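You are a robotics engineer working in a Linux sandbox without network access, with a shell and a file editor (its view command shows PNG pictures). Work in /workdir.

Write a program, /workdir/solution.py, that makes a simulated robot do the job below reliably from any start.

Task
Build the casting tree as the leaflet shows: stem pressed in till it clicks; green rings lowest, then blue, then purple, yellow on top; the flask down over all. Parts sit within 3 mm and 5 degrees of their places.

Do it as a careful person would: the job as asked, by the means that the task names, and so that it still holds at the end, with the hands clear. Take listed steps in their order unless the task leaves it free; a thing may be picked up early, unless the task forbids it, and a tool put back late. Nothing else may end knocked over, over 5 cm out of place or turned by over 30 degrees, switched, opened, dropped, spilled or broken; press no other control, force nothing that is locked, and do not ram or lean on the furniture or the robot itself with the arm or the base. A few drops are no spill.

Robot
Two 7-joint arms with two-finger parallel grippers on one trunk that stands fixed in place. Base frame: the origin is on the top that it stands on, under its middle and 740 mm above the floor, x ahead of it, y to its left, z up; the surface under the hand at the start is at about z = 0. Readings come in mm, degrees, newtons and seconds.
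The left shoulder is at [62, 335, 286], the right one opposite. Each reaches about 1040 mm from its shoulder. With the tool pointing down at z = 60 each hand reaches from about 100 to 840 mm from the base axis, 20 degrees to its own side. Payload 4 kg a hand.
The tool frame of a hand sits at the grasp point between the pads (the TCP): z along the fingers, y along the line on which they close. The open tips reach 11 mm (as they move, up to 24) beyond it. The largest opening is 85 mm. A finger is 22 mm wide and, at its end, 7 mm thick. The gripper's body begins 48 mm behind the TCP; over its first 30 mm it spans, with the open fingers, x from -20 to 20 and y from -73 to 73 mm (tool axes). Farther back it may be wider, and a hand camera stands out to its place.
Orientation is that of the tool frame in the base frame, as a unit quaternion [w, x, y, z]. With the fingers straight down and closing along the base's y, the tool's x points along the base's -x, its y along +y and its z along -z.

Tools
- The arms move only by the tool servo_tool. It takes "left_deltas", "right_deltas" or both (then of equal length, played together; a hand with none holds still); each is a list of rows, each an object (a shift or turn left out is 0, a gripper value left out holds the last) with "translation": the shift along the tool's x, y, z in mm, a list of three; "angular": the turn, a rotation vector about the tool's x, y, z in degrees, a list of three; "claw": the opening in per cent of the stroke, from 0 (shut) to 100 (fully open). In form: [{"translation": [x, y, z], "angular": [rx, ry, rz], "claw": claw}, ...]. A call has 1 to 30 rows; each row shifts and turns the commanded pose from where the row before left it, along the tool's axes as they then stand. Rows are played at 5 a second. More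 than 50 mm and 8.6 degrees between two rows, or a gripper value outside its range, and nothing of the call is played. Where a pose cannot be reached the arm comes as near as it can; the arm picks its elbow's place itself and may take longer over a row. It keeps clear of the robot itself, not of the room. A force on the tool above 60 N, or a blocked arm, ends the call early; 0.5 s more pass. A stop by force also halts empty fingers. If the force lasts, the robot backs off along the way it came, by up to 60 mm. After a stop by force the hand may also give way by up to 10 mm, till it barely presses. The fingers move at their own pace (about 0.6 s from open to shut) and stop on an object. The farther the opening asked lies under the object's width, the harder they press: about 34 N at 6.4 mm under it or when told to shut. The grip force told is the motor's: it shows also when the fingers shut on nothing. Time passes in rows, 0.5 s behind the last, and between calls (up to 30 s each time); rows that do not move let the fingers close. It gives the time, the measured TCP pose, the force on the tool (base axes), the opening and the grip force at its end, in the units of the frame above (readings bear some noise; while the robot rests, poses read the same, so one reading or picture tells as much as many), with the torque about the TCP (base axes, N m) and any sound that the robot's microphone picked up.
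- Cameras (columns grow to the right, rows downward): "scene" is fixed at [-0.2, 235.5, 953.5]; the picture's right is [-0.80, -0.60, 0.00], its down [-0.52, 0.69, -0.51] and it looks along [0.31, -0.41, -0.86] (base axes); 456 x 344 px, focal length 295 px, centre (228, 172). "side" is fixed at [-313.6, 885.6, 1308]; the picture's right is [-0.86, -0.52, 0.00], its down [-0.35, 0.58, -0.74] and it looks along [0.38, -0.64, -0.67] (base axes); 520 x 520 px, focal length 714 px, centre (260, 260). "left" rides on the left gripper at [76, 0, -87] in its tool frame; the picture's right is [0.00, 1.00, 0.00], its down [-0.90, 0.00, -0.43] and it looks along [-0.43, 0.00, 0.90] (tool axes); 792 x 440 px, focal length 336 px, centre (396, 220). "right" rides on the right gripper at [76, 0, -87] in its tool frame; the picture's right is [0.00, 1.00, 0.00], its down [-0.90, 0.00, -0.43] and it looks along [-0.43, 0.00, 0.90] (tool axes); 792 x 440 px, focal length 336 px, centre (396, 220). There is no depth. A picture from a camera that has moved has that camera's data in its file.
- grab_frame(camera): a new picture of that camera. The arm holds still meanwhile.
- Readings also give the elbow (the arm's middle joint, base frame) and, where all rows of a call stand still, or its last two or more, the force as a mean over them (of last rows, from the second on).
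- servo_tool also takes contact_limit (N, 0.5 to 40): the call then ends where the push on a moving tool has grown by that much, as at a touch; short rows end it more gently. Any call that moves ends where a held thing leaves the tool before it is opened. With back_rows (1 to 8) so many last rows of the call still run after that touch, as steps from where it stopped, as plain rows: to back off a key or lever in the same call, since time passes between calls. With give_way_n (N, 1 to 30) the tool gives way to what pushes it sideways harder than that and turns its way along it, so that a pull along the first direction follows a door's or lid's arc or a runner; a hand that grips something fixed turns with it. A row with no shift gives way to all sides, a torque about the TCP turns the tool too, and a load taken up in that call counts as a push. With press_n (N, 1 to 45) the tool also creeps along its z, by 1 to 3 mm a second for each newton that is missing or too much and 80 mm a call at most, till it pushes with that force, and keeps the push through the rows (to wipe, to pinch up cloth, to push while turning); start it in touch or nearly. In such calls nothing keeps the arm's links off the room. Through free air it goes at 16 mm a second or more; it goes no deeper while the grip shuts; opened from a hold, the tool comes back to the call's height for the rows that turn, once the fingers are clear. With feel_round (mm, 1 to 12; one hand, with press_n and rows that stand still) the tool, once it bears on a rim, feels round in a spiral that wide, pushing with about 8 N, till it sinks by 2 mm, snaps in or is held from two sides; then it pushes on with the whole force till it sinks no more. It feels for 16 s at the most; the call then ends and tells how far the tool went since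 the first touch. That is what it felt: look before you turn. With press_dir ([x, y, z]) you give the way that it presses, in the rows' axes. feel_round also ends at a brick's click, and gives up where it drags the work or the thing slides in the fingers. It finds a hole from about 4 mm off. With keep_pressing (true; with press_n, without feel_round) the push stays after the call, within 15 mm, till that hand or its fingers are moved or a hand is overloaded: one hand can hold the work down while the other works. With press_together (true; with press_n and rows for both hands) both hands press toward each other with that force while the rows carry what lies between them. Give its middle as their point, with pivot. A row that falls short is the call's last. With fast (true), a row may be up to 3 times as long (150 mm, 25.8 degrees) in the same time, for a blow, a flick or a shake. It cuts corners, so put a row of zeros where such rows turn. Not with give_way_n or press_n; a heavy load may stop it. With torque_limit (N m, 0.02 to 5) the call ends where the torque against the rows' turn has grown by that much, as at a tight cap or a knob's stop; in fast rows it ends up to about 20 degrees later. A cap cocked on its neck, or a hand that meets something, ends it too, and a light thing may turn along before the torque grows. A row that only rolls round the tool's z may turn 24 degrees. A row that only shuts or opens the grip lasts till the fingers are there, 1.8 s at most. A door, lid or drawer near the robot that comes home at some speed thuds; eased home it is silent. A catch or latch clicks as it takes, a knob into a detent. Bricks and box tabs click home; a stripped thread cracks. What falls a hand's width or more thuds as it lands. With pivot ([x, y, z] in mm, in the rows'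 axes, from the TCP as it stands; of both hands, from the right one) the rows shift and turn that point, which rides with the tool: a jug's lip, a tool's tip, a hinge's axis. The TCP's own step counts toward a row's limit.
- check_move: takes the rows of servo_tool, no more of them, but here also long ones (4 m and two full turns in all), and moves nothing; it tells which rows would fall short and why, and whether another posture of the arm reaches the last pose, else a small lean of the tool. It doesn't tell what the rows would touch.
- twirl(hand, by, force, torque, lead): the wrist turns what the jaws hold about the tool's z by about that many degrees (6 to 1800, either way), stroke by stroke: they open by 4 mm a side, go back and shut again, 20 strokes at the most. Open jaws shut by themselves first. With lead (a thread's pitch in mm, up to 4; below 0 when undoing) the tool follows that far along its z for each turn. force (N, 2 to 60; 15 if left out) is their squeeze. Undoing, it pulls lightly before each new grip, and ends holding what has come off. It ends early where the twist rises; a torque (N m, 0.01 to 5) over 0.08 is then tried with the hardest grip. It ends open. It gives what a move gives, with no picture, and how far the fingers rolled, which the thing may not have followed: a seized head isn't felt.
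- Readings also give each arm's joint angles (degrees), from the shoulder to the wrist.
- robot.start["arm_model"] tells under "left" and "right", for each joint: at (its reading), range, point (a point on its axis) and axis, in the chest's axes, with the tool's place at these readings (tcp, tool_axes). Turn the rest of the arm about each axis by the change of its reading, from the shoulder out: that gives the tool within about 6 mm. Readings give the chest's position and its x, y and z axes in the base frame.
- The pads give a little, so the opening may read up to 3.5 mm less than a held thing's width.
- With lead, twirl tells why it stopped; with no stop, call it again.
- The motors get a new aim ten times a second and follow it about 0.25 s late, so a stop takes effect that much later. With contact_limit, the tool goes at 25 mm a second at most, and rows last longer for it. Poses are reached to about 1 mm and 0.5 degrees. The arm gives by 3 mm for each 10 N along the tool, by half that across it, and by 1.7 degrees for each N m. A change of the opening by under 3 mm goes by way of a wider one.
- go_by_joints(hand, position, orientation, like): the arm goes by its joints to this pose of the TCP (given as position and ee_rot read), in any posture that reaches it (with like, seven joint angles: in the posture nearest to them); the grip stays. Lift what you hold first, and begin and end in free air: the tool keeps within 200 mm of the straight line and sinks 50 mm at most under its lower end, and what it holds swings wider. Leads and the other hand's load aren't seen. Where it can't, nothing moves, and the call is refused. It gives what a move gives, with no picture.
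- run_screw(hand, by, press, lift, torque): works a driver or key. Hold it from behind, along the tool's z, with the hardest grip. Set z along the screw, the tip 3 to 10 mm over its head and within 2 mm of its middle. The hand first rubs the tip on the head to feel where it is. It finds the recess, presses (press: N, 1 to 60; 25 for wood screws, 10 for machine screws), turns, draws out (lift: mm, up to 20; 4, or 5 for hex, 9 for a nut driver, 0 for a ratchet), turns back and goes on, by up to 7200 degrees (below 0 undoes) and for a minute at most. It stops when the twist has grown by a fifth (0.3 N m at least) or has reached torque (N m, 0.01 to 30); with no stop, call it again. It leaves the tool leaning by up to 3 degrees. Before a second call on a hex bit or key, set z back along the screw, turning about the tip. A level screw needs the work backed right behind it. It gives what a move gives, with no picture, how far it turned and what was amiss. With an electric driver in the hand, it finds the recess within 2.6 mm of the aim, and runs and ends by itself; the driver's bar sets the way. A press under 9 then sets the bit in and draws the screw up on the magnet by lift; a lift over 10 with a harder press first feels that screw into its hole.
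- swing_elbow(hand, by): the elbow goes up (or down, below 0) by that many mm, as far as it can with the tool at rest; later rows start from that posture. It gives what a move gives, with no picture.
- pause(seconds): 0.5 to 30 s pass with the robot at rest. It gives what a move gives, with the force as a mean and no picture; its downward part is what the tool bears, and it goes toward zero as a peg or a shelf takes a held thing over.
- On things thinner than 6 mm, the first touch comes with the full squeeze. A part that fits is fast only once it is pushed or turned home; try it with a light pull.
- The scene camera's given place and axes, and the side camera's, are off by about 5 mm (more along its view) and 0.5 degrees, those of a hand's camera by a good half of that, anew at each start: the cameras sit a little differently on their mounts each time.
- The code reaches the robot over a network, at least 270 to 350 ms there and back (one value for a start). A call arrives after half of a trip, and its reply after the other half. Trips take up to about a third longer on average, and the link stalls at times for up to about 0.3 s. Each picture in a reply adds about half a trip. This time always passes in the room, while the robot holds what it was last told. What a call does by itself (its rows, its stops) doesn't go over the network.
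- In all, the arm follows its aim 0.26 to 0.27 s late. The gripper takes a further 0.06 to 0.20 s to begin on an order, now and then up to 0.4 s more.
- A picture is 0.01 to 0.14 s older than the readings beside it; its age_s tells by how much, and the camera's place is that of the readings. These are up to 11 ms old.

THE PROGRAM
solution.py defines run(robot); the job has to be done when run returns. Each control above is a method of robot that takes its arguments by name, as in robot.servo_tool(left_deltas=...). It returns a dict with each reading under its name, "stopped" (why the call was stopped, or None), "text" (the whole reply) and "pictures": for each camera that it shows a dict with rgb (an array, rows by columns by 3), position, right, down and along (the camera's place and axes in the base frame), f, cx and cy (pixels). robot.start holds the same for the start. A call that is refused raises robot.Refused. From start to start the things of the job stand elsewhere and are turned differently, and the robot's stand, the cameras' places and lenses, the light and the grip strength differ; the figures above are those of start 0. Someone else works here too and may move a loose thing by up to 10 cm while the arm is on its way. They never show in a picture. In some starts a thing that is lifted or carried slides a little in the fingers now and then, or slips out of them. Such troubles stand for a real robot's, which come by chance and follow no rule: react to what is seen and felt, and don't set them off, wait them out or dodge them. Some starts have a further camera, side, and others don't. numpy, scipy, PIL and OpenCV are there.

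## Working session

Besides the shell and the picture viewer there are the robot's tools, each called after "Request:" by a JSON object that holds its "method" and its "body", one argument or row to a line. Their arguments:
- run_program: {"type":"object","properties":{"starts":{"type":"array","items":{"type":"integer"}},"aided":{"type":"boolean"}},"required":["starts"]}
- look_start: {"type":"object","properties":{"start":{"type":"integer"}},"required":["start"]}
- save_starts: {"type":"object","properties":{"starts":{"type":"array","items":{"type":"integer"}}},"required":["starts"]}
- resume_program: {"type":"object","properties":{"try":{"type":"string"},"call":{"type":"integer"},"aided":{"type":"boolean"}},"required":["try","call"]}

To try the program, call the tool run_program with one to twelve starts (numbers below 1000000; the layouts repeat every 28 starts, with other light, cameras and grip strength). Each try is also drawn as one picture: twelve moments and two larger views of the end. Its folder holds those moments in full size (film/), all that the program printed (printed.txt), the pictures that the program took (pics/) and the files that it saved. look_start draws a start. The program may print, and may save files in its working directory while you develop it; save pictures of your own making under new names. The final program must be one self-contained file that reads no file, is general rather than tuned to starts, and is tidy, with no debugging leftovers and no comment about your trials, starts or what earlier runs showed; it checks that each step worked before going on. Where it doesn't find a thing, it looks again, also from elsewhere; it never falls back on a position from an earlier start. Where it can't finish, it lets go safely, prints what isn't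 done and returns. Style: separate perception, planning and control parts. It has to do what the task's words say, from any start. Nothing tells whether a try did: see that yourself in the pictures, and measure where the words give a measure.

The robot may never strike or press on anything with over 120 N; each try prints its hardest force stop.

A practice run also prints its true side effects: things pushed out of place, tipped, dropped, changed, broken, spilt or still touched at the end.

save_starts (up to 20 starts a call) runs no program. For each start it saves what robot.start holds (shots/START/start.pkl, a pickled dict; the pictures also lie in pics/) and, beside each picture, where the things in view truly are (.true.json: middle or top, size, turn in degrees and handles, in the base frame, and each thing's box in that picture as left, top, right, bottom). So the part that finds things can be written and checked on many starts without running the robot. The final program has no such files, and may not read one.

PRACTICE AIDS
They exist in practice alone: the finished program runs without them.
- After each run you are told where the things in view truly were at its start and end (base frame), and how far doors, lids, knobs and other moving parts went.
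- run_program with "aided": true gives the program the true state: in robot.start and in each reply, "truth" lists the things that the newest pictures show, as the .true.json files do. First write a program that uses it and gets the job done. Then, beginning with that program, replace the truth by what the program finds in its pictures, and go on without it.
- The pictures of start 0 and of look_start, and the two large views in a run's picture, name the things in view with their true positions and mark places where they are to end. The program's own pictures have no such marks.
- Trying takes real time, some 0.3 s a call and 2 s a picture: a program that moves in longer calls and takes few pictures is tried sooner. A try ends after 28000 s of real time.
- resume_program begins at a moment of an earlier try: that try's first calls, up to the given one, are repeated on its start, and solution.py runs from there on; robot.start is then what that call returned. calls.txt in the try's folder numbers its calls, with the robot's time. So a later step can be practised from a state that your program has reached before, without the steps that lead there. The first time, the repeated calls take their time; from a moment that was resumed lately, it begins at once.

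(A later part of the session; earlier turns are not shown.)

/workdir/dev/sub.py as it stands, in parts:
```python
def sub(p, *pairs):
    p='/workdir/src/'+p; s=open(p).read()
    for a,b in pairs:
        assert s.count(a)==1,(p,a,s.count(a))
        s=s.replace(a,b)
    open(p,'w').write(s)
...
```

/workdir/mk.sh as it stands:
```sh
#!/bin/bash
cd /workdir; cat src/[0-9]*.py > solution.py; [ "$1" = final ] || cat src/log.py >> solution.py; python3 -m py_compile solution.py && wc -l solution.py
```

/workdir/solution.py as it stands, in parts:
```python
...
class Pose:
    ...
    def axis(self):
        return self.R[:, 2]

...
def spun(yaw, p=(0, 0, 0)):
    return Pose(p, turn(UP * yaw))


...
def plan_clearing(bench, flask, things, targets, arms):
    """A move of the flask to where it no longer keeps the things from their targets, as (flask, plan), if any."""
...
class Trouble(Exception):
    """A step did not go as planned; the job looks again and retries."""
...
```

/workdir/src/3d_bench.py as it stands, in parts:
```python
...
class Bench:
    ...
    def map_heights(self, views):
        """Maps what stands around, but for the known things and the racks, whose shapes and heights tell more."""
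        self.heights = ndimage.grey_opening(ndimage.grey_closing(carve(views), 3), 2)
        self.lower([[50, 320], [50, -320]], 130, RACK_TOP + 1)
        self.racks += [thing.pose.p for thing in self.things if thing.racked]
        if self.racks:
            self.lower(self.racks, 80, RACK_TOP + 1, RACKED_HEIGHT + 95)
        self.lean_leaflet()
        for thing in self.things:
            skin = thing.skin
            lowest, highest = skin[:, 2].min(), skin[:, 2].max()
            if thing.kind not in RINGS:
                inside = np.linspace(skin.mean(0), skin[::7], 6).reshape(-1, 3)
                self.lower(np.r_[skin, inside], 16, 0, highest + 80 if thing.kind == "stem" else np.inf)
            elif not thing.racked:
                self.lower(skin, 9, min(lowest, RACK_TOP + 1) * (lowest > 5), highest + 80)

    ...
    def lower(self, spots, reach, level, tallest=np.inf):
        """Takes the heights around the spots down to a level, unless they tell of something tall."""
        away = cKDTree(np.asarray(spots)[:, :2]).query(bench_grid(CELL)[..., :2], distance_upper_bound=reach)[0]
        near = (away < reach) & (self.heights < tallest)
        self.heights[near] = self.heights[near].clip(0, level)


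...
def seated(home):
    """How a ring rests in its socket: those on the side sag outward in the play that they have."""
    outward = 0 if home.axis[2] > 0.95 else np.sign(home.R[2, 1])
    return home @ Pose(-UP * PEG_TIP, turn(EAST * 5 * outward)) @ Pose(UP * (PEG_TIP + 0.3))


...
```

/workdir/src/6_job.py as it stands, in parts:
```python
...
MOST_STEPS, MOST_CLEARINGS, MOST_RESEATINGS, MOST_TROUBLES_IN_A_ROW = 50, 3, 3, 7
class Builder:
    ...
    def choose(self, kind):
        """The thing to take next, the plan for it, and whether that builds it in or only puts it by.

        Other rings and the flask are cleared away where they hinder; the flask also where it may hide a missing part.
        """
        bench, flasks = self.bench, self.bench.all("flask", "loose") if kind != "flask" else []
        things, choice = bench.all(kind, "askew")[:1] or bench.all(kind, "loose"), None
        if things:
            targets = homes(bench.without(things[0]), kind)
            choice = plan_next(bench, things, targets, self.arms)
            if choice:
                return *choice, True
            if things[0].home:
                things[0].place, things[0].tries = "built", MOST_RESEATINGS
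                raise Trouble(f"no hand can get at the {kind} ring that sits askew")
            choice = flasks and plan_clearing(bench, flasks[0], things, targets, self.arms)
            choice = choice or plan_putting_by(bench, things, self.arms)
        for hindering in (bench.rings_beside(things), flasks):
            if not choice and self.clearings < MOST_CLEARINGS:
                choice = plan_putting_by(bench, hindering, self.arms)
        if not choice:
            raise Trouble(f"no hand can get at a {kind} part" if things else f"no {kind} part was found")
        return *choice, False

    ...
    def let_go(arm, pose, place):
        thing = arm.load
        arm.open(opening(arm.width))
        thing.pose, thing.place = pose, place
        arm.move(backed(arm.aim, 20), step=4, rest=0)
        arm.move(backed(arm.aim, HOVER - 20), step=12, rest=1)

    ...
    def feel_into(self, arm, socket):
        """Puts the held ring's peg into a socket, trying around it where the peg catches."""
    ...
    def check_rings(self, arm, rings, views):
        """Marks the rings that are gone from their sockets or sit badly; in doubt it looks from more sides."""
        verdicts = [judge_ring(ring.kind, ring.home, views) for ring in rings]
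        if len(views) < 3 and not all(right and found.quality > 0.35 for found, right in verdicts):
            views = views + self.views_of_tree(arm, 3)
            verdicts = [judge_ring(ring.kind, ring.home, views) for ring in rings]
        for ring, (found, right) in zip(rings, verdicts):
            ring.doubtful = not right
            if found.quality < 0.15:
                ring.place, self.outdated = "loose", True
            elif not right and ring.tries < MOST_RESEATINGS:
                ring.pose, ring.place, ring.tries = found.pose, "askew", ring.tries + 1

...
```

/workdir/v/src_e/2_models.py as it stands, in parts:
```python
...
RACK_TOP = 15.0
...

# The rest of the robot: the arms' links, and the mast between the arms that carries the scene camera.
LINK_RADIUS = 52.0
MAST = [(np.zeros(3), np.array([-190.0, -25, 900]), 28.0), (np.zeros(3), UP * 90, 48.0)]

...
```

```bash
cd /workdir; export OMP_NUM_THREADS=1 OPENBLAS_NUM_THREADS=1; python3 - <<'E'
import sys; sys.path.insert(0,'dev')
from sub import sub
sub('6_job.py',
 ("""            if things[0].home:
                things[0].place, things[0].tries = "built", MOST_RESEATINGS
                raise Trouble(f"no hand can get at the {kind} ring that sits askew")
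            choice = flasks and plan_clearing(bench, flasks[0], things, targets, self.arms)
""","""            choice = flasks and plan_clearing(bench, flasks[0], things, targets, self.arms)
            if things[0].home and not choice:
                things[0].place, things[0].tries = "built", MOST_RESEATINGS
                raise Trouble(f"no hand can get at the {kind} ring that sits askew")
"""),
 ('''        """Marks the rings that are gone from their sockets or sit badly; in doubt it looks from more sides."""
''','''        """Marks the rings that are gone from their sockets or sit badly; in doubt it looks from more sides.

        Rings lie loose in their sockets and can turn while others are put in, so all are checked again at the end.
        """
'''))
sub('3d_bench.py',("self.lower([[50, 320], [50, -320]], 130, RACK_TOP + 1)","self.lower(ARM_FEET, 130, RACK_TOP + 1)"),
 ('''        """Maps what stands around, but for the known things and the racks, whose shapes and heights tell more."""''',
  '''        """Maps what stands around, but for the arms, the racks and the known things, whose shapes tell more."""'''))
sub('2_models.py',("""# The rest of the robot: the arms' links, and the mast between the arms that carries the scene camera.
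LINK_RADIUS = 52.0
""","""# The rest of the robot: the arms' feet and links, and the mast between the arms that carries the scene camera.
ARM_FEET = [(50, 320), (50, -320)]
LINK_RADIUS = 52.0
"""))
E
cat > src/t_twist.py <<'E'

# ---- test: the far blue ring goes in twisted and is not noticed at once
_ins = Builder.insert_ring; _done = []
def _insert(b, arm, home):
    ring = arm.load
    if ring.kind == "blue" and not _done and home.axis[0] > 0.5:
        _done.append(1); b.feel_into(arm, home @ spun(3.5)); ring.home = home
        return b.let_go(arm, seated(home), "built")
    _ins(b, arm, home)
Builder.insert_ring = _insert
E
./mk.sh; cat src/t_twist.py >> solution.py; python3 -m py_compile solution.py
```

```text
2081 solution.py
```

Request:
{"method": "run_program", "body": {
  "starts": [36,64,35],
  "aided": true
}}

```text
start 36: the program ran to its end; ended at 1586 s after 930 calls; force stops 0; side effects: none; picture: runs/031_start36/film.png
truly, at the start (base frame, mm): signet ring pattern middle [255.0, 243.0, 26.0], turned -84.0 degrees; signet ring pattern middle [254.0, 201.0, 26.0], turned -96.0 degrees; signet ring pattern middle [254.0, 159.0, 26.0], turned -88.0 degrees; signet ring pattern middle [253.0, 117.0, 26.0], turned -100.0 degrees; plain band pattern middle [301.0, 242.0, 25.0], turned -84.0 degrees; plain band pattern middle [300.0, 200.0, 25.0], turned -96.0 degrees; plain band pattern middle [300.0, 158.0, 25.0], turned -88.0 degrees; plain band pattern middle [299.0, 116.0, 25.0], turned -100.0 degrees; claw ring pattern middle [188.0, -192.0, 26.0], turned -56.0 degrees; claw ring pattern middle [206.0, -229.0, 26.0], turned -68.0 degrees; claw ring pattern middle [225.0, -267.0, 26.0], turned -60.0 degrees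; claw ring pattern middle [244.0, -304.0, 26.0], turned -72.0 degrees; crest ring pattern middle [235.0, -3.0, 4.0], turned -99.0 degrees; casting flask middle [441.0, -127.0, 76.0], turned 59.0 degrees; wax stem middle [154.0, 70.0, 58.0], turned 26.0 degrees; casting tree leaflet middle [623.0, -50.0, 133.0], turned -90.0 degrees
truly, at the end (base frame, mm): signet ring pattern middle [365.0, -68.0, 86.0], turned 42.0 degrees; signet ring pattern middle [367.0, -33.0, 86.0], turned 135.0 degrees; signet ring pattern middle [332.0, -32.0, 86.0], turned -136.0 degrees; signet ring pattern middle [332.0, -67.0, 86.0], turned -44.0 degrees; plain band pattern middle [373.0, -50.0, 112.0], turned 89.0 degrees; plain band pattern middle [326.0, -49.0, 112.0], turned -91.0 degrees; plain band pattern middle [349.0, -27.0, 113.0], turned 178.0 degrees; plain band pattern middle [349.0, -73.0, 113.0], turned -2.0 degrees; claw ring pattern middle [366.0, -33.0, 140.0], turned 134.0 degrees; claw ring pattern middle [332.0, -67.0, 140.0], turned -46.0 degrees; claw ring pattern middle [366.0, -68.0, 140.0], turned 43.0 degrees; claw ring pattern middle [332.0, -32.0, 140.0], turned -137.0 degrees; crest ring pattern middle [349.0, -50.0, 165.0], turned 179.0 degrees; casting flask middle [348.0, -50.0, 110.0], turned -33.0 degrees; wax stem middle [349.0, -50.0, 96.0], turned 89.0 degrees; green case middle [359.0, -555.0, 13.0], turned -87.0 degrees
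Trying again: the flask part is not where it was
The casting tree is built.

start 64: the program ran to its end; ended at 2882 s after 1738 calls; force stops 0; side effects: none; picture: runs/031_start64/film.png
truly, at the start (base frame, mm): signet ring pattern middle [255.0, 243.0, 26.0], turned -84.0 degrees; signet ring pattern middle [254.0, 201.0, 26.0], turned -96.0 degrees; signet ring pattern middle [254.0, 159.0, 26.0], turned -88.0 degrees; signet ring pattern middle [253.0, 117.0, 26.0], turned -100.0 degrees; plain band pattern middle [301.0, 242.0, 25.0], turned -84.0 degrees; plain band pattern middle [300.0, 200.0, 25.0], turned -96.0 degrees; plain band pattern middle [300.0, 158.0, 25.0], turned -88.0 degrees; plain band pattern middle [299.0, 116.0, 25.0], turned -100.0 degrees; claw ring pattern middle [188.0, -192.0, 26.0], turned -56.0 degrees; claw ring pattern middle [206.0, -229.0, 26.0], turned -68.0 degrees; claw ring pattern middle [225.0, -267.0, 26.0], turned -60.0 degrees; claw ring pattern middle [244.0, -304.0, 26.0], turned -72.0 degrees; crest ring pattern middle [235.0, -3.0, 4.0], turned -99.0 degrees; casting flask middle [441.0, -127.0, 76.0], turned 59.0 degrees; wax stem middle [154.0, 70.0, 58.0], turned 26.0 degrees; casting tree leaflet middle [623.0, -50.0, 133.0], turned -90.0 degrees
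truly, at the end (base frame, mm): signet ring pattern middle [366.0, -67.0, 86.0], turned 45.0 degrees; signet ring pattern middle [333.0, -32.0, 86.0], turned -138.0 degrees; signet ring pattern middle [332.0, -67.0, 86.0], turned -44.0 degrees; signet ring pattern middle [366.0, -32.0, 86.0], turned 136.0 degrees; plain band pattern middle [326.0, -49.0, 112.0], turned -91.0 degrees; plain band pattern middle [372.0, -50.0, 112.0], turned 89.0 degrees; plain band pattern middle [349.0, -73.0, 113.0], turned 180.0 degrees; plain band pattern middle [349.0, -27.0, 113.0], turned 179.0 degrees; claw ring pattern middle [332.0, -67.0, 140.0], turned -45.0 degrees; claw ring pattern middle [332.0, -32.0, 140.0], turned -137.0 degrees; claw ring pattern middle [366.0, -33.0, 140.0], turned 135.0 degrees; claw ring pattern middle [366.0, -68.0, 140.0], turned 43.0 degrees; crest ring pattern middle [349.0, -50.0, 165.0], turned -180.0 degrees; casting flask middle [348.0, -49.0, 110.0], turned 136.0 degrees; wax stem middle [349.0, -50.0, 96.0], turned -91.0 degrees; green case middle [359.0, -555.0, 13.0], turned -87.0 degrees
Trying again: the green part is not where it was
Trying again: the green part is not where it was
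Trying again: the flask does not go down over the tree
The casting tree is built.

start 35: the program ran to its end; ended at 1567 s after 893 calls; force stops 0; side effects: none; picture: runs/031_start35/film.png
truly, at the start (base frame, mm): signet ring pattern middle [216.0, 232.0, 26.0], turned -71.0 degrees; signet ring pattern middle [225.0, 191.0, 26.0], turned -83.0 degrees; signet ring pattern middle [234.0, 150.0, 26.0], turned -75.0 degrees; signet ring pattern middle [243.0, 109.0, 26.0], turned -87.0 degrees; plain band pattern middle [261.0, 242.0, 25.0], turned -71.0 degrees; plain band pattern middle [270.0, 201.0, 25.0], turned -83.0 degrees; plain band pattern middle [279.0, 160.0, 25.0], turned -75.0 degrees; plain band pattern middle [288.0, 119.0, 25.0], turned -87.0 degrees; claw ring pattern middle [219.0, -200.0, 26.0], turned -89.0 degrees; claw ring pattern middle [224.0, -242.0, 26.0], turned -81.0 degrees; claw ring pattern middle [229.0, -284.0, 26.0], turned -93.0 degrees; crest ring pattern middle [42.0, -136.0, 4.0], turned -105.0 degrees; casting flask middle [385.0, -258.0, 76.0], turned 157.0 degrees; wax stem middle [387.0, -40.0, 58.0], turned 176.0 degrees; casting tree leaflet middle [546.0, 133.0, 133.0], turned -91.0 degrees; stem rest middle [369.0, 150.0, 9.0], turned -90.0 degrees
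truly, at the end (base frame, mm): signet ring pattern middle [282.0, 18.0, 86.0], turned -135.0 degrees; signet ring pattern middle [316.0, -18.0, 86.0], turned 43.0 degrees; signet ring pattern middle [282.0, -18.0, 86.0], turned -43.0 degrees; signet ring pattern middle [316.0, 18.0, 86.0], turned 137.0 degrees; plain band pattern middle [322.0, 0.0, 112.0], turned 91.0 degrees; plain band pattern middle [299.0, -23.0, 113.0], turned -1.0 degrees; plain band pattern middle [299.0, 23.0, 113.0], turned -180.0 degrees; plain band pattern middle [276.0, 0.0, 112.0], turned -90.0 degrees; claw ring pattern middle [282.0, 18.0, 140.0], turned -136.0 degrees; claw ring pattern middle [316.0, -17.0, 140.0], turned -136.0 degrees; claw ring pattern middle [282.0, -17.0, 140.0], turned -44.0 degrees; claw ring pattern middle [316.0, 18.0, 140.0], turned 136.0 degrees; crest ring pattern middle [299.0, 0.0, 165.0], turned -1.0 degrees; casting flask middle [299.0, -1.0, 110.0], turned 52.0 degrees; wax stem middle [299.0, 0.0, 96.0], turned 90.0 degrees; mailer left lid wing middle [330.0, -600.0, 2.0], turned to 0.0 degrees (shut 90.0, open 0.0)
truly, parts that move: mailer left lid wing turns from 90 (shut) to 0 (open) degrees: 0 at the start, 0 to 0 on the way, 0 at the end
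The casting tree is built.
```

```bash
cd /workdir; ./mk.sh final; awk 'length>120' solution.py | wc -l; for s in 36 64 35; do echo == $s; awk '/CHOOSE yellow/{f=1} f' runs/031_start$s/log.txt | grep -E "CHOOSE|TROUBLE|judge.* blue|END" | sed 's/hold.* to / to /; s/TRUE d\[[^]]*\]//; s/(mine.*//' | cut -c1-130; done
```

```text
2006 solution.py
0
== 36
[1129.7   892] CHOOSE yellow [226.  -2.   5.] right cost 6.1  to [349. -50. 173.] True
[1248.1  1009]  judge 78 blue q0.41 False [ 0.1  0.8  0.1  0.8 -0.2 13.6]  yaw100 tilt46 
[1248.1  1009]  judge 78 blue q0.42 True [ 0.1  1.   0.  -0.5  0.   0.1]  yaw-91 tilt45 
[1248.1  1010]  judge 78 blue q0.34 True [ 0.2  1.5  0.1 -0.2 -0.1 -0.7]  yaw178 tilt45 
[1248.1  1010]  judge 78 blue q0.38 True [-0.1  1.4  0.  -0.3  0.1 -0.2]  yaw-2 tilt45 
[1248.1  1011] CHOOSE flask [ 441. -127.  152.] right cost 1.4  to [ 425. -300.  152.] False
[1261.8  1021] TROUBLE the flask part is not where it was
[1362.4  1101] CHOOSE blue [380. -50. 119.] right cost 7.8  to [378. -50. 120.] True
[1443.6  1180]  judge 98 blue q0.89 True [ 0.1  0.9 -0.7 -0.5  0.  -0.4]  yaw89 tilt45 
[1484.1  1207]  judge 99 blue q0.44 True [ 0.2  1.3  0.   0.3 -0.2 -0.6]  yaw89 tilt45 
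[1484.1  1207]  judge 99 blue q0.36 True [ 0.1  1.2 -0.2 -0.7 -1.   1.2]  yaw-91 tilt45 
[1484.1  1207]  judge 99 blue q0.38 True [ 0.2  1.5  0.1  0.1  0.6 -0.2]  yaw178 tilt45 
[1484.1  1207]  judge 99 blue q0.38 True [-0.1  1.6  0.2  0.1  1.  -1.2]  yaw-2 tilt45 
[1484.1  1208] CHOOSE flask [ 454. -180.  151.] right cost 1.6  to [349. -50. 186.] True
[1586.3  1286] END
== 64
[1499.1  1198] CHOOSE yellow [226.  -2.   5.] right cost 5.8  to [349. -50. 174.] True
[1625.6  1283]  judge 106 blue q0.44 False [-0.3  0.7  0.   0.3 -0.6 13. ]  yaw99 tilt46 
[1625.6  1283]  judge 106 blue q0.44 False [-0.4  0.9 -0.2 -0.5 -0.2  3.8]  yaw-88 tilt45 
[1625.6  1283]  judge 106 blue q0.44 True [-0.3  1.4 -0.1 -0.5 -0.7 -3.2]  yaw177 tilt45 
[1625.6  1284]  judge 106 blue q0.41 True [ 0.   1.3 -0.1 -0.6 -0.2  0.8]  yaw-180 tilt45 
[1625.6  1285] CHOOSE flask [ 441. -128.  152.] right cost 1.4  to [ 425. -300.  152.] False
[1773.5  1396] CHOOSE blue [380. -51. 119.] right cost 7.8  to [378. -50. 120.] True
[1854.8  1462]  judge 129 blue q0.90 True [-0.1  0.9 -0.6 -0.8  0.  -0.1]  yaw89 tilt45 
[1854.8  1462] CHOOSE blue [319. -49. 119.] left cost 6.5  to [320. -50. 120.] True
[1926.1  1538]  judge 133 blue q0.89 True [-0.3  0.8 -0.5 -0.9 -0.7  1.5]  yaw-90 tilt45 
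[1960.6  1567]  judge 134 blue q0.29 True [-0.3  1.4 -0.2 -0.3  0.4  0.3]  yaw89 tilt45 
[1960.6  1568]  judge 134 blue q0.31 True [-0.2  0.7 -0.6 -0.5  1.1  2. ]  yaw-90 tilt45 
[1960.6  1568]  judge 134 blue q0.29 False [-0.3  1.4 -0.5  0.4 -0.2 -4.3]  yaw176 tilt45 
[1960.6  1568]  judge 134 blue q0.29 True [ 0.1  1.5  0.4 -0.1 -0.1  0.5]  yaw-179 tilt45 
[1960.6  1569] CHOOSE blue [348. -80. 119.] right cost 7.3  to [349. -79. 120.] True
[2033.0  1645]  judge 141 blue q0.91 True [-0.2  1.4 -0.5 -1.4  0.3 -0.3]  yaw179 tilt45 
[2078.9  1680]  judge 142 blue q0.45 True [-0.2  1.3  0.  -0.3  0.2  1.5]  yaw90 tilt45 
[2078.9  1680]  judge 142 blue q0.45 True [-0.5  0.9 -0.3 -0.7  0.7  2.8]  yaw-89 tilt45 
[2078.9  1680]  judge 142 blue q0.41 True [-0.2  1.5 -0.1 -0.9 -0.1 -0.3]  yaw179 tilt45 
[2078.9  1680]  judge 142 blue q0.37 True [-0.1  1.4  0.1 -0.8 -0.8  1.5]  yaw-179 tilt45 
[2078.9  1681] CHOOSE flask [ 425. -301.  152.] right cost 1.6  to [349. -50. 186.] True
[2187.9  1787] TROUBLE the flask does not go down over the tree
[2337.7  1915]  judge 169 blue q0.30 True [-0.3  1.3  0.   0.3 -0.8  1. ]  yaw91 tilt45 
[2337.7  1916]  judge 169 blue q0.28 False [-0.6  0.9 -0.4  0.4 -1.   4.6]  yaw-87 tilt45 
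[2337.7  1916]  judge 169 blue q0.31 True [-0.1  1.4 -0.3  0.1  0.1 -0.2]  yaw179 tilt45 
[2337.7  1916]  judge 169 blue q0.27 True [-0.1  1.  -1.1  0.1 -0.1  1.7]  yaw-179 tilt45 
[2337.7  1916] CHOOSE blue [319. -49. 119.] left cost 6.0  to [320. -50. 120.] True
[2399.9  1998]  judge 176 blue q0.88 True [-0.4  1.  -0.5 -1.1 -0.8 -0.7]  yaw-92 tilt45 
[2435.6  2034]  judge 177 blue q0.29 False [-0.1  1.3 -0.2  0.1 -0.5  3.9]  yaw92 tilt45 
[2435.6  2034]  judge 177 blue q0.29 True [-0.7  1.  -0.1 -0.3  0.2 -0.6]  yaw-92 tilt45 
[2435.6  2034]  judge 177 blue q0.30 True [-0.1  1.4 -0.8 -0.5  0.7 -0. ]  yaw180 tilt45 
[2435.6  2035]  judge 177 blue q0.28 True [-0.1  1.  -0.8  0.3  0.3  2.7]  yaw-178 tilt45 
[2435.6  2035] CHOOSE blue [379. -51. 119.] right cost 6.8  to [378. -50. 120.] True
[2512.5  2126]  judge 184 blue q0.89 True [ 0.1  1.1 -0.5 -0.9  0.1  1.4]  yaw90 tilt45 
[2552.7  2169]  judge 185 blue q0.46 True [ 0.   1.2 -0.1 -0.2 -0.7  1.4]  yaw90 tilt45 
[2552.7  2169]  judge 185 blue q0.44 True [-0.4  1.  -0.2 -0.7  0.  -0.7]  yaw-91 tilt45 
[2552.7  2169]  judge 185 blue q0.39 True [-0.2  1.5 -0.2 -0.7 -0.3  0.2]  yaw180 tilt45 
[2552.7  2169]  judge 185 blue q0.41 False [ 0.1  1.3 -0.  -0.6 -0.   3.8]  yaw-177 tilt45 
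[2552.7  2170] CHOOSE blue [349. -20. 119.] right cost 6.3  to [349. -21. 120.] True
[2617.1  2235]  judge 192 blue q0.89 True [-0.   0.9 -0.7 -1.7 -0.2  0.2]  yaw179 tilt45 
[2665.5  2279]  judge 193 blue q0.43 False [-0.2  1.1 -0.2 -0.1 -0.5  4.7]  yaw92 tilt45 
[2665.5  2279]  judge 193 blue q0.45 True [-0.3  1.  -0.3 -0.5 -0.6 -0.2]  yaw-91 tilt45 
[2665.5  2279]  judge 193 blue q0.40 True [-0.   1.5 -0.1 -0.6 -0.2  0.6]  yaw180 tilt45 
[2665.5  2279]  judge 193 blue q0.42 True [-0.1  1.3 -0.  -0.6 -0.7 -0.1]  yaw179 tilt45 
[2665.5  2280] CHOOSE blue [379. -51. 119.] right cost 6.3  to [378. -50. 120.] True
[2733.3  2391]  judge 200 blue q0.89 True [ 0.1  0.9 -0.5 -0.6  0.2 -0.3]  yaw89 tilt45 
[2773.9  2423]  judge 201 blue q0.44 True [-0.   1.3  0.  -0.2  0.3 -0.2]  yaw89 tilt45 
[2773.9  2424]  judge 201 blue q0.45 True [-0.4  1.  -0.2 -0.4  0.4  0.3]  yaw-91 tilt45 
[2773.9  2424]  judge 201 blue q0.40 True [-0.1  1.4 -0.2 -0.9  0.7  0.4]  yaw180 tilt45 
[2773.9  2424]  judge 201 blue q0.39 True [-0.   1.3 -0.1 -0.5 -0.1  0.1]  yaw179 tilt45 
[2773.9  2424] CHOOSE flask [ 358. -385.  152.] right cost 1.7  to [349. -50. 186.] True
[2881.9  2545] END
== 35
[1128.2   808] CHOOSE yellow [  34. -134.    5.] right cost 5.5  to [299.   0. 174.] True
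[1141.2   825] TROUBLE there is no clear way for the right hand
[1141.2   826] CHOOSE yellow [  34. -134.    5.] right cost 7.8  to [299.   0. 174.] True
[1141.2   830] TROUBLE there is no clear way for the right hand
[1141.2   831] CHOOSE yellow [  34. -134.    5.] right cost 9.0  to [299.   0. 174.] True
[1141.2   835] TROUBLE there is no clear way for the right hand
[1141.2   835] CHOOSE yellow [  34. -134.    5.] left cost 10.3  to [299.   0. 174.] True
[1271.9   955]  judge 71 blue q0.39 True [-0.2  1.5 -0.  -0.5  0.2 -0.9]  yaw-1 tilt45 
[1271.9   956]  judge 71 blue q0.38 True [ 0.2  1.3 -0.2  0.1  0.3 -0.4]  yaw-180 tilt45 
[1271.9   956]  judge 71 blue q0.38 False [-0.2  0.8 -0.4  1.4 -0.9 12.9]  yaw100 tilt46 
[1271.9   956]  judge 71 blue q0.42 False [-0.1  0.6 -0.2  1.4 -1.1 14.2]  yaw-80 tilt46 
[1271.9   956] CHOOSE blue [329.   0. 119.] left cost 7.0  to [328.   0. 120.] True
[1343.5  1031]  judge 78 blue q0.90 True [-0.2  0.9 -0.8 -0.9  0.1 -0. ]  yaw90 tilt45 
[1343.5  1031] CHOOSE blue [268.   0. 119.] left cost 7.4  to [270.   0. 120.] True
[1412.0  1093]  judge 82 blue q0.90 True [ 0.1  0.9 -0.5 -1.3  0.3 -0. ]  yaw-90 tilt45 
[1448.6  1121]  judge 83 blue q0.40 True [-0.1  1.3 -0.1 -0.1  1.3 -1.8]  yaw-1 tilt45 
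[1448.6  1121]  judge 83 blue q0.35 True [ 0.1  1.4 -0.3  0.2 -0.5 -0.5]  yaw-180 tilt45 
[1448.6  1121]  judge 83 blue q0.39 True [-0.   1.2 -0.3  0.4  0.2  0.6]  yaw91 tilt45 
[1448.6  1121]  judge 83 blue q0.40 True [ 0.2  0.9 -0.3  0.   0.6 -0.1]  yaw-90 tilt45 
[1448.6  1122] CHOOSE flask [ 385. -258.  152.] right cost 2.2  to [299.   0. 186.] True
[1566.8  1221] END
```

```bash
cd /workdir; awk '{t=substr($0,2,6)+0} t>=2078.9 && t<2230' runs/031_start64/log.txt | grep -v judge | cut -c1-175; echo; awk '{t=substr($0,2,6)+0} t>=2773.9' runs/031_start64/log.txt | grep -v judge | cut -c1-175; grep -B4 "green part is not" runs/031_start64/log.txt | cut -c1-200
```

```text
[2078.9  1681] CHOOSE flask [ 425. -301.  152.] right cost 1.6 hold [  0.  -49.5  -4. ] ax[ 0. -0. -1.] yaw90.0 to [349. -50. 186.] True
[2090.7  1687]   at right [ 475. -301.  193.] q [-11  23 -20 102   9  57  78] elbow [ 218 -364  672]
[2093.2  1689]  locate 146 flask ('q0.84', [0.5, 0.8, 0.3], np.float64(0.1), 'TRUE d[ 0.7 -0.1  0.6] yaw-45 tilt0 (mine 0.1)')
[2103.5  1694]   creep [-0.4 -0.5  0.2 -0.4 -0.4 -0.1]
[2109.7  1697]  shut 3.7 [-0.6 -0.3  0.2]
[2113.2  1701]  held 147 q0.45 gap3.7 d [ 0.8 -0.8  2.9] [-1.7 -0.9 -0. ] TRUE d[-5.4 -0.9 22.1] yaw-45 tilt5 (mine 2.1)
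[2125.1  1712]   at right [ 349. -100.  354.] q [ 23   9 -19  89   3  83 -42] elbow [ 116 -309  702]
[2127.7  1715]  held 148 q0.31 gap4.3 d [ 1.7 -1.8  2.4] [-3.4 -2.8  0. ] TRUE d[-2.8 16.8 28.7] yaw-136 tilt14 (mine 4.3)
[2138.6  1724]   creep [ 0.6  1.4 -0.2  0.1  0.2 -0.2]
[2141.1  1727]    reply touch None [ 348.8 -100.2  322.9] [-0.4 -0.8 -1.9]
[2145.5  1734]  held 149 q0.30 gap4.8 d [ 2.5 -1.1 -8.8] [-3.3 -2.6 -0. ] TRUE d[-2.2 16.2 40. ] yaw-136 tilt14 (mine 4.4)
[2149.5  1738]  held 150 q0.34 gap4.8 d [ 2.3 -0.9 -1.4] [-3.3 -2.9 -0. ] TRUE d[-2.6 16.2 32.9] yaw-135 tilt14 (mine 4.5)
[2157.8  1748]   creep [ 0.2  0.3  0.5  0.1 -0.  -0.3]
[2160.3  1752]    reply touch None [350.1 -99.7 323.2] [ 0.1 -0.2 -3.6]
[2164.7  1760]  held 151 q0.25 gap4.6 d [ 1.4 -0.7  1.4] [-2.9 -2.4  0. ] TRUE d[-2.9 17.  30. ] yaw-135 tilt14 (mine 3.9)
[2168.7  1764]  held 152 q0.33 gap4.6 d [ 2.5 -1.1 -1.9] [-3.7 -3.1  0. ] TRUE d[-2.7 16.6 33.8] yaw-136 tilt15 (mine 4.7)
[2178.2  1770]   creep [ 0.5  0.6 -0.2  0.2 -0.4 -0.2]
[2180.8  1774]    reply touch None [ 349.8 -100.1  323. ] [-0.4 -0.4 -2. ]
[2185.2  1784]  held 153 q0.23 gap4.4 d [ 0.8 -0.7  2.8] [-3.2 -2.2  0. ] TRUE d[-2.6 17.9 29.7] yaw-135 tilt15 (mine 4.0)
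[2187.9  1787] TROUBLE the flask does not go down over the tree
[2190.4  1792]  held 154 q0.29 gap4.4 d [ 2.2 -0.9  1.6] [-3.6 -3.1 -0. ] TRUE d[-2.9 17.8 31.6] yaw-136 tilt15 (mine 4.8)
[2203.1  1808]   at right [ 403. -397.  320.] q [-14   6  -3  98   0  76  86] elbow [ 102 -348  705]
[2204.3  1811]  held 155 q0.31 gap4.4 d [ 3.4 -1.2 -8. ] [-3.4 -3.8 -0. ] TRUE d[-20.6   3.3  41.7] yaw-61 tilt17 (mine 5.3)
[2211.4  1821]    reply touch None [ 404.8 -397.4  167.2] [-0.3 -0.2 -2.5]
[2218.8  1832]  locate 156 flask ('q0.39', [1.3, 0.0, 0.0], np.float64(0.3), 'TRUE d[ 0.1  0.2 19.6] yaw-60 tilt0 (mine 0.1)')

[2773.9  2424] CHOOSE flask [ 358. -385.  152.] right cost 1.7 hold [  0.  -49.5  -4. ] ax[ 0. -0. -1.] yaw90.0 to [349. -50. 186.] True
[2783.9  2432]   at right [ 405. -398.  193.] q [-21  15 -12 113   4  53  82] elbow [ 159 -370  694]
[2786.5  2435]  locate 205 flask ('q0.82', [0.5, 0.5, 0.1], np.float64(0.1), 'TRUE d[0.2 0.2 0.5] yaw-60 tilt0 (mine 0.1)')
[2795.4  2441]   creep [-0.2  0.4 -0.2 -0.   0.5  0.3]
[2800.5  2445]  shut 3.1 [-0.9  0.3  0.2]
[2804.0  2451]  held 206 q0.82 gap3.1 d [0.2 0.8 0.7] [-0.5  0.1 -0. ] TRUE d[0.2 0.  0.3] yaw-60 tilt1 (mine 0.7)
[2820.3  2473]   at right [300. -50. 354.] q [  32    8  -20   89    3   82 -143] elbow [ 113 -303  700]
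[2823.1  2477]  held 207 q0.81 gap3.1 d [0.3 0.8 0.7] [-0.6  0.1 -0. ] TRUE d[-0.2 -0.7  0.1] yaw135 tilt0 (mine 0.2)
[2833.8  2489]   creep [ 0.5  0.5 -0.   0.   0.2  0.4]
[2839.7  2497]  held 208 q0.88 gap3.1 d [0.3 0.8 0.7] [-0.6  0.1  0. ] TRUE d[-0.6 -1.   0.7] yaw136 tilt0 (mine 0.2)
[2849.1  2507]   creep [-0.2  0.8  0.3  0.1  0.1 -0.3]
[2855.2  2517]  held 209 q0.91 gap3.1 d [0.2 0.7 0.8] [-0.6  0.1  0. ] TRUE d[-0.6 -1.1  0.6] yaw135 tilt0 (mine 0.2)
[2863.5  2528]   creep [ 0.7 -0.3  0.3 -0.1 -0.2 -0.3]
[2867.9  2535]  push left 0.3 off [-0.8 -0.5  0.3 -0.   0.1  0.2] F [-0.   1.1  2.5]
[2874.7  2541]  flask ok TRUE d[ 0.9 -1.1  0. ] yaw136 tilt0 (mine 0.0)
[2881.9  2545] END
[ 584.3   426]  judge 37 green q0.45 False [-0.6  0.9  0.   0.4 -1.2  3.4] TRUE d[-0.5  0.2  0.1] yaw44 tilt46 (mine 46.5)
[ 584.3   426] CHOOSE green [370. -72.  92.] right cost 6.6 hold [ 0.  0. 19.] ax[-0.67 -0.   -0.74] yaw90.0 to [369. -71.  93.] True
[ 605.5   434]   at right [371. -78. 156.] q [ 10  26 -33 110  13  45  87] elbow [ 237 -303  665]
[ 606.8   435]  locate 41 green None
[ 606.8   435] TROUBLE the green part is not where it was
[ 709.0   501] STOCK missing [] [('base', [349.0, -50.0, -1.0]), ('flask', [441.0, -128.0, 152.0]), ('blue', [301.0, 242.0, 34.0]), ('blue', [301.0, 200.0, 34.0]), ('blue', [300.0, 116.0, 35.0]), ('bl
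[ 709.0   501] CHOOSE green [370. -72.  92.] left cost 6.7 hold [ 0.  0. 19.] ax[-0.67 -0.   -0.74] yaw90.0 to [369. -71.  93.] True
[ 734.0   510]   at left [371. -78. 156.] q [ 38  42 -28  79  22  70 154] elbow [286 159 599]
[ 735.3   512]  locate 54 green None
[ 735.3   512] TROUBLE the green part is not where it was
```

```bash
cd /workdir; ls; ls src v | head -80; cat mk.sh; wc -l solution.py
```

```text
__pycache__
dev
mk.sh
pics
runs
shots
solution.py
src
start0
tools_list.py
v
src:
1_geometry.py
2_models.py
3a_camera.py
3b_calib.py
3c_fit.py
3d_bench.py
4a_kin.py
4b_plan.py
5_control.py
6_job.py
log.py
t_drift.py
t_drop.py
t_flask.py
t_survey.py
t_twist.py

v:
a.png
b.png
final_a.py
final_b.py
final_c.py
h_024_start140.png
h_024_start146.png
h_024_start162.png
scenes0.png
scenes1.png
src_a
src_b
src_c
src_d
src_e
#!/bin/bash
cd /workdir; cat src/[0-9]*.py > solution.py; [ "$1" = final ] || cat src/log.py >> solution.py; python3 -m py_compile solution.py && wc -l solution.py
2006 solution.py
```

```bash
cd /workdir; grep -n "^def \|^class \|    def " solution.py
```

```text
27:def unit(v):
32:def turn(vector):
37:def turn_vector(matrix):
41:def squared_up(matrix):
46:def angle_between(a, b):
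50:def heading(direction):
54:def distances(points, a, b):
60:class Pose:
63:    def __init__(self, p=(0, 0, 0), R=np.eye(3)):
66:    def __call__(self, points):
69:    def __matmul__(self, other):
73:    def axis(self):
76:    def inverse(self):
79:    def shifted(self, step):
83:    def nudged(self, change):
87:    def offset_to(self, other):
91:    def apart(self, other):
95:    def toward(self, other, share):
99:def spun(yaw, p=(0, 0, 0)):
103:def pointing_down(p, yaw, lean=0.0):
112:class Shape:
115:    def __init__(self, pieces, spacing=1.6):
129:def circle(radius, z, count=32):
134:def cone(z0, r0, z1, r1, count=32):
138:def box(xs, ys, zs):
149:def ring_shape(thick, wide, bevel, swell=(1, 1), head=None):
175:def socket_mouths(colour):
184:def stem_shape():
231:def fingertip(gap):
236:def pad_shape(gap):
245:def finger_blocks(gap):
255:def hand_balls(gap):
294:def sample(image, pixels, outside=0.0):
302:def ramp(values, low, high):
306:def with_shaded_lines(tint, light):
314:def paint(canvas, outlines, value=1):
322:class Camera:
325:    def __init__(self):
330:    def view(self, picture, tool_position, gap):
338:class View:
341:    def __init__(self, camera, rgb, focal, centre, tool, gap):
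347:    def pose(self):
350:    def project(self, points):
354:    def rays(self, pixels):
358:    def distance(self, point):
361:    def blank(self):
365:    def image(self):
369:    def darkness(self):
373:    def unhidden(self):
378:    def masked(self, points):
384:    def shows(self, points):
389:    def tint(self, kind):
403:def outline(shape, pose, view, spacing=1.5):
428:def find_edges(view, tint, pixels, normals, reach):
449:def settle(errors, change, slack, softness, trusted=True):
461:def match_views(views):
480:def cross_rays(a, pixels_a, b, pixels_b):
491:def pad_edges(view, reach):
500:def calibrate(views):
504:    def errors(change):
529:def best_first(fits):
533:def moved(pose, change, axes):
538:def facing(views, point, most=6):
543:def search(kind, guesses, views, spread, axes=np.eye(3)):
575:def outline_edges(kind, pose, view, reach):
588:def rim_edges(pose, view, reach):
600:    def brightness(offset, width):
615:def fit(kind, pose, views, slack, axes=np.eye(3), start=None, reaches=(4, 2.5, 1.5, 1.5)):
624:    def errors(change):
646:def bench_grid(cell, z=0.0):
651:def sweep(kind, views, z, pattern, cell=2.5):
667:def peaks(grid, scores, apart, least, most):
673:def tumbled(kind, place, views, reach):
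679:    def attempt(turns, middle, spread):
697:def ring_at(kind, place, views, reach=4.0):
712:def find_rings(kind, views, most):
727:def stem_at(place, views):
740:def find_stem(views):
749:def find_base(views):
761:def find_flask(views):
771:def carve(views):
788:class Thing:
791:    def __init__(self, kind, pose, place="loose"):
796:    def skin(self):
800:    def lying(self):
804:    def racked(self):
808:class Bench:
811:    def __init__(self, things=(), heights=None):
815:    def without(self, thing):
818:    def all(self, kind, place=None):
821:    def one(self, kind):
824:    def missing(self):
827:    def undone(self):
831:    def rings_beside(self, things):
835:    def times_unconfirmed(self, pose):
839:    def in_doubt(self):
844:    def take_stock(self, views):
856:    def find(self, kind, views, last_seen):
858:        def likelihood(found):
867:    def map_heights(self, views):
884:    def lean_leaflet(self):
895:    def lower(self, spots, reach, level, tallest=np.inf):
902:def free_spots(bench, thing):
920:def locate(thing, views):
933:def has_gone(flask, view, base):
942:def locate_held(kind, hold, view):
964:def seated(home):
970:def judge_ring(kind, home, views):
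986:def straight(start, goal, step=45.0):
993:class Chain:
996:    def __init__(self, model, chest):
1003:    def forward(self, joints):
1015:    def poses(self, joints):
1018:    def links(self, joints, radius=LINK_RADIUS):
1024:    def solve(self, poses, seeds=None, rounds=45):
1049:    def slack(self, joints):
1059:def tool_centres(poses, balls):
1063:def load_balls(kind, hold):
1071:class Scene:
1074:    def __init__(self, bench, handled=None):
1087:    def clearance(self, poses, balls, most=16.0):
1100:    def room_along(self, ways, balls):
1109:    def lets_pass(self, corners, balls):
1132:def opening(width):
1137:def alike(kind, pose):
1142:def backed(tool, distance):
1146:def aloft(tool):
1151:def grips(thing):
1168:def pinches(thing):
1187:def lying_grips(thing):
1205:def way_out(thing):
1210:def pick_way(thing, grip):
1217:def place_way(kind, hold, target):
1224:def approach(kind, target):
1229:def way_costs(scene, ways, widths, arms):
1252:def much_the_same(a, b):
1256:def plan_transfer(bench, thing, targets, arms, options=None):
1261:def plan_next(bench, things, targets, arms):
1269:def plan_putting_by(bench, things, arms):
1275:def plan_clearing(bench, flask, things, targets, arms):
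1277:    def helps(*poses):
1286:def plan_each(bench, thing, targets, arms, options=None):
1315:def plan_routes(scene, chain, joints, start, goal, balls, step, detours):
1345:def rise(chain, pose, joints, height):
1353:def foremost(pose, balls):
1357:def homes(bench, kind):
1374:def resting_places(bench, thing, arms):
1403:class Trouble(Exception):
1407:class NoWay(Trouble):
1411:class Slipped(Trouble):
1415:class Stuck(Exception):
1419:class Arm:
1422:    def __init__(self, robot, name):
1435:    def sense(self, key):
1439:    def pose(self):
1444:    def joints(self):
1448:    def gap(self):
1452:    def force(self):
1457:    def holds_load(self):
1460:    def _take(self, reply):
1465:    def remembering_failure(self, pose):
1473:    def _rows(self, poses):
1477:    def reaches(self, route, *onward):
1484:    def follow(self, poses, gap=None, rest=2, touch=None):
1504:    def move(self, *goals, step=45.0, **options):
1512:    def settle(self):
1522:    def lift_elbow(self):
1531:    def go_by_joints(self, goal):
1537:    def creep(self, goal, lead):
1543:    def open(self, gap):
1547:    def shut(self):
1550:    def look(self):
1567:class Builder:
1568:    def __init__(self, robot):
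1580:    def go(self, arm, goal, gap=None, high=False, onward=()):
1589:    def travel(self, arm, goal, gap, high, onward=()):
1609:    def park(self, arm):
1620:    def survey(self):
1642:    def look(self, arm):
1648:    def measure_hold(self, arm):
1661:    def confirm_hold(self, arm):
1669:    def views_of_tree(self, arm, count, distance=200):
1688:    def choose(self, kind):
1712:    def pick(self, thing, plan):
1739:    def take(arm, thing, hold, width):
1759:    def deliver(self, arm, planned=None, to_build=False):
1770:    def carry(self, arm, planned, to_build):
1789:    def let_go(arm, pose, place):
1796:    def put_by(self, arm, target):
1812:    def line_up(self, arm, target, distance, landmark):
1824:    def push_in(arm, target, start, force):
1833:    def press_stem(self, arm, home):
1848:    def measure_tree(self, arm, stem):
1855:    def feel_into(self, arm, socket):
1869:    def insert_ring(self, arm, home):
1876:    def check_rings(self, arm, rings, views):
1892:    def lower_flask(self, arm, home):
1910:    def seat_flask(self, arm, home):
1921:    def check_flask(self, arm, flask):
1933:    def step(self):
1953:    def free_hands(self):
1967:    def build(self):
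1984:    def withdraw(self):
1998:def run(robot):
```

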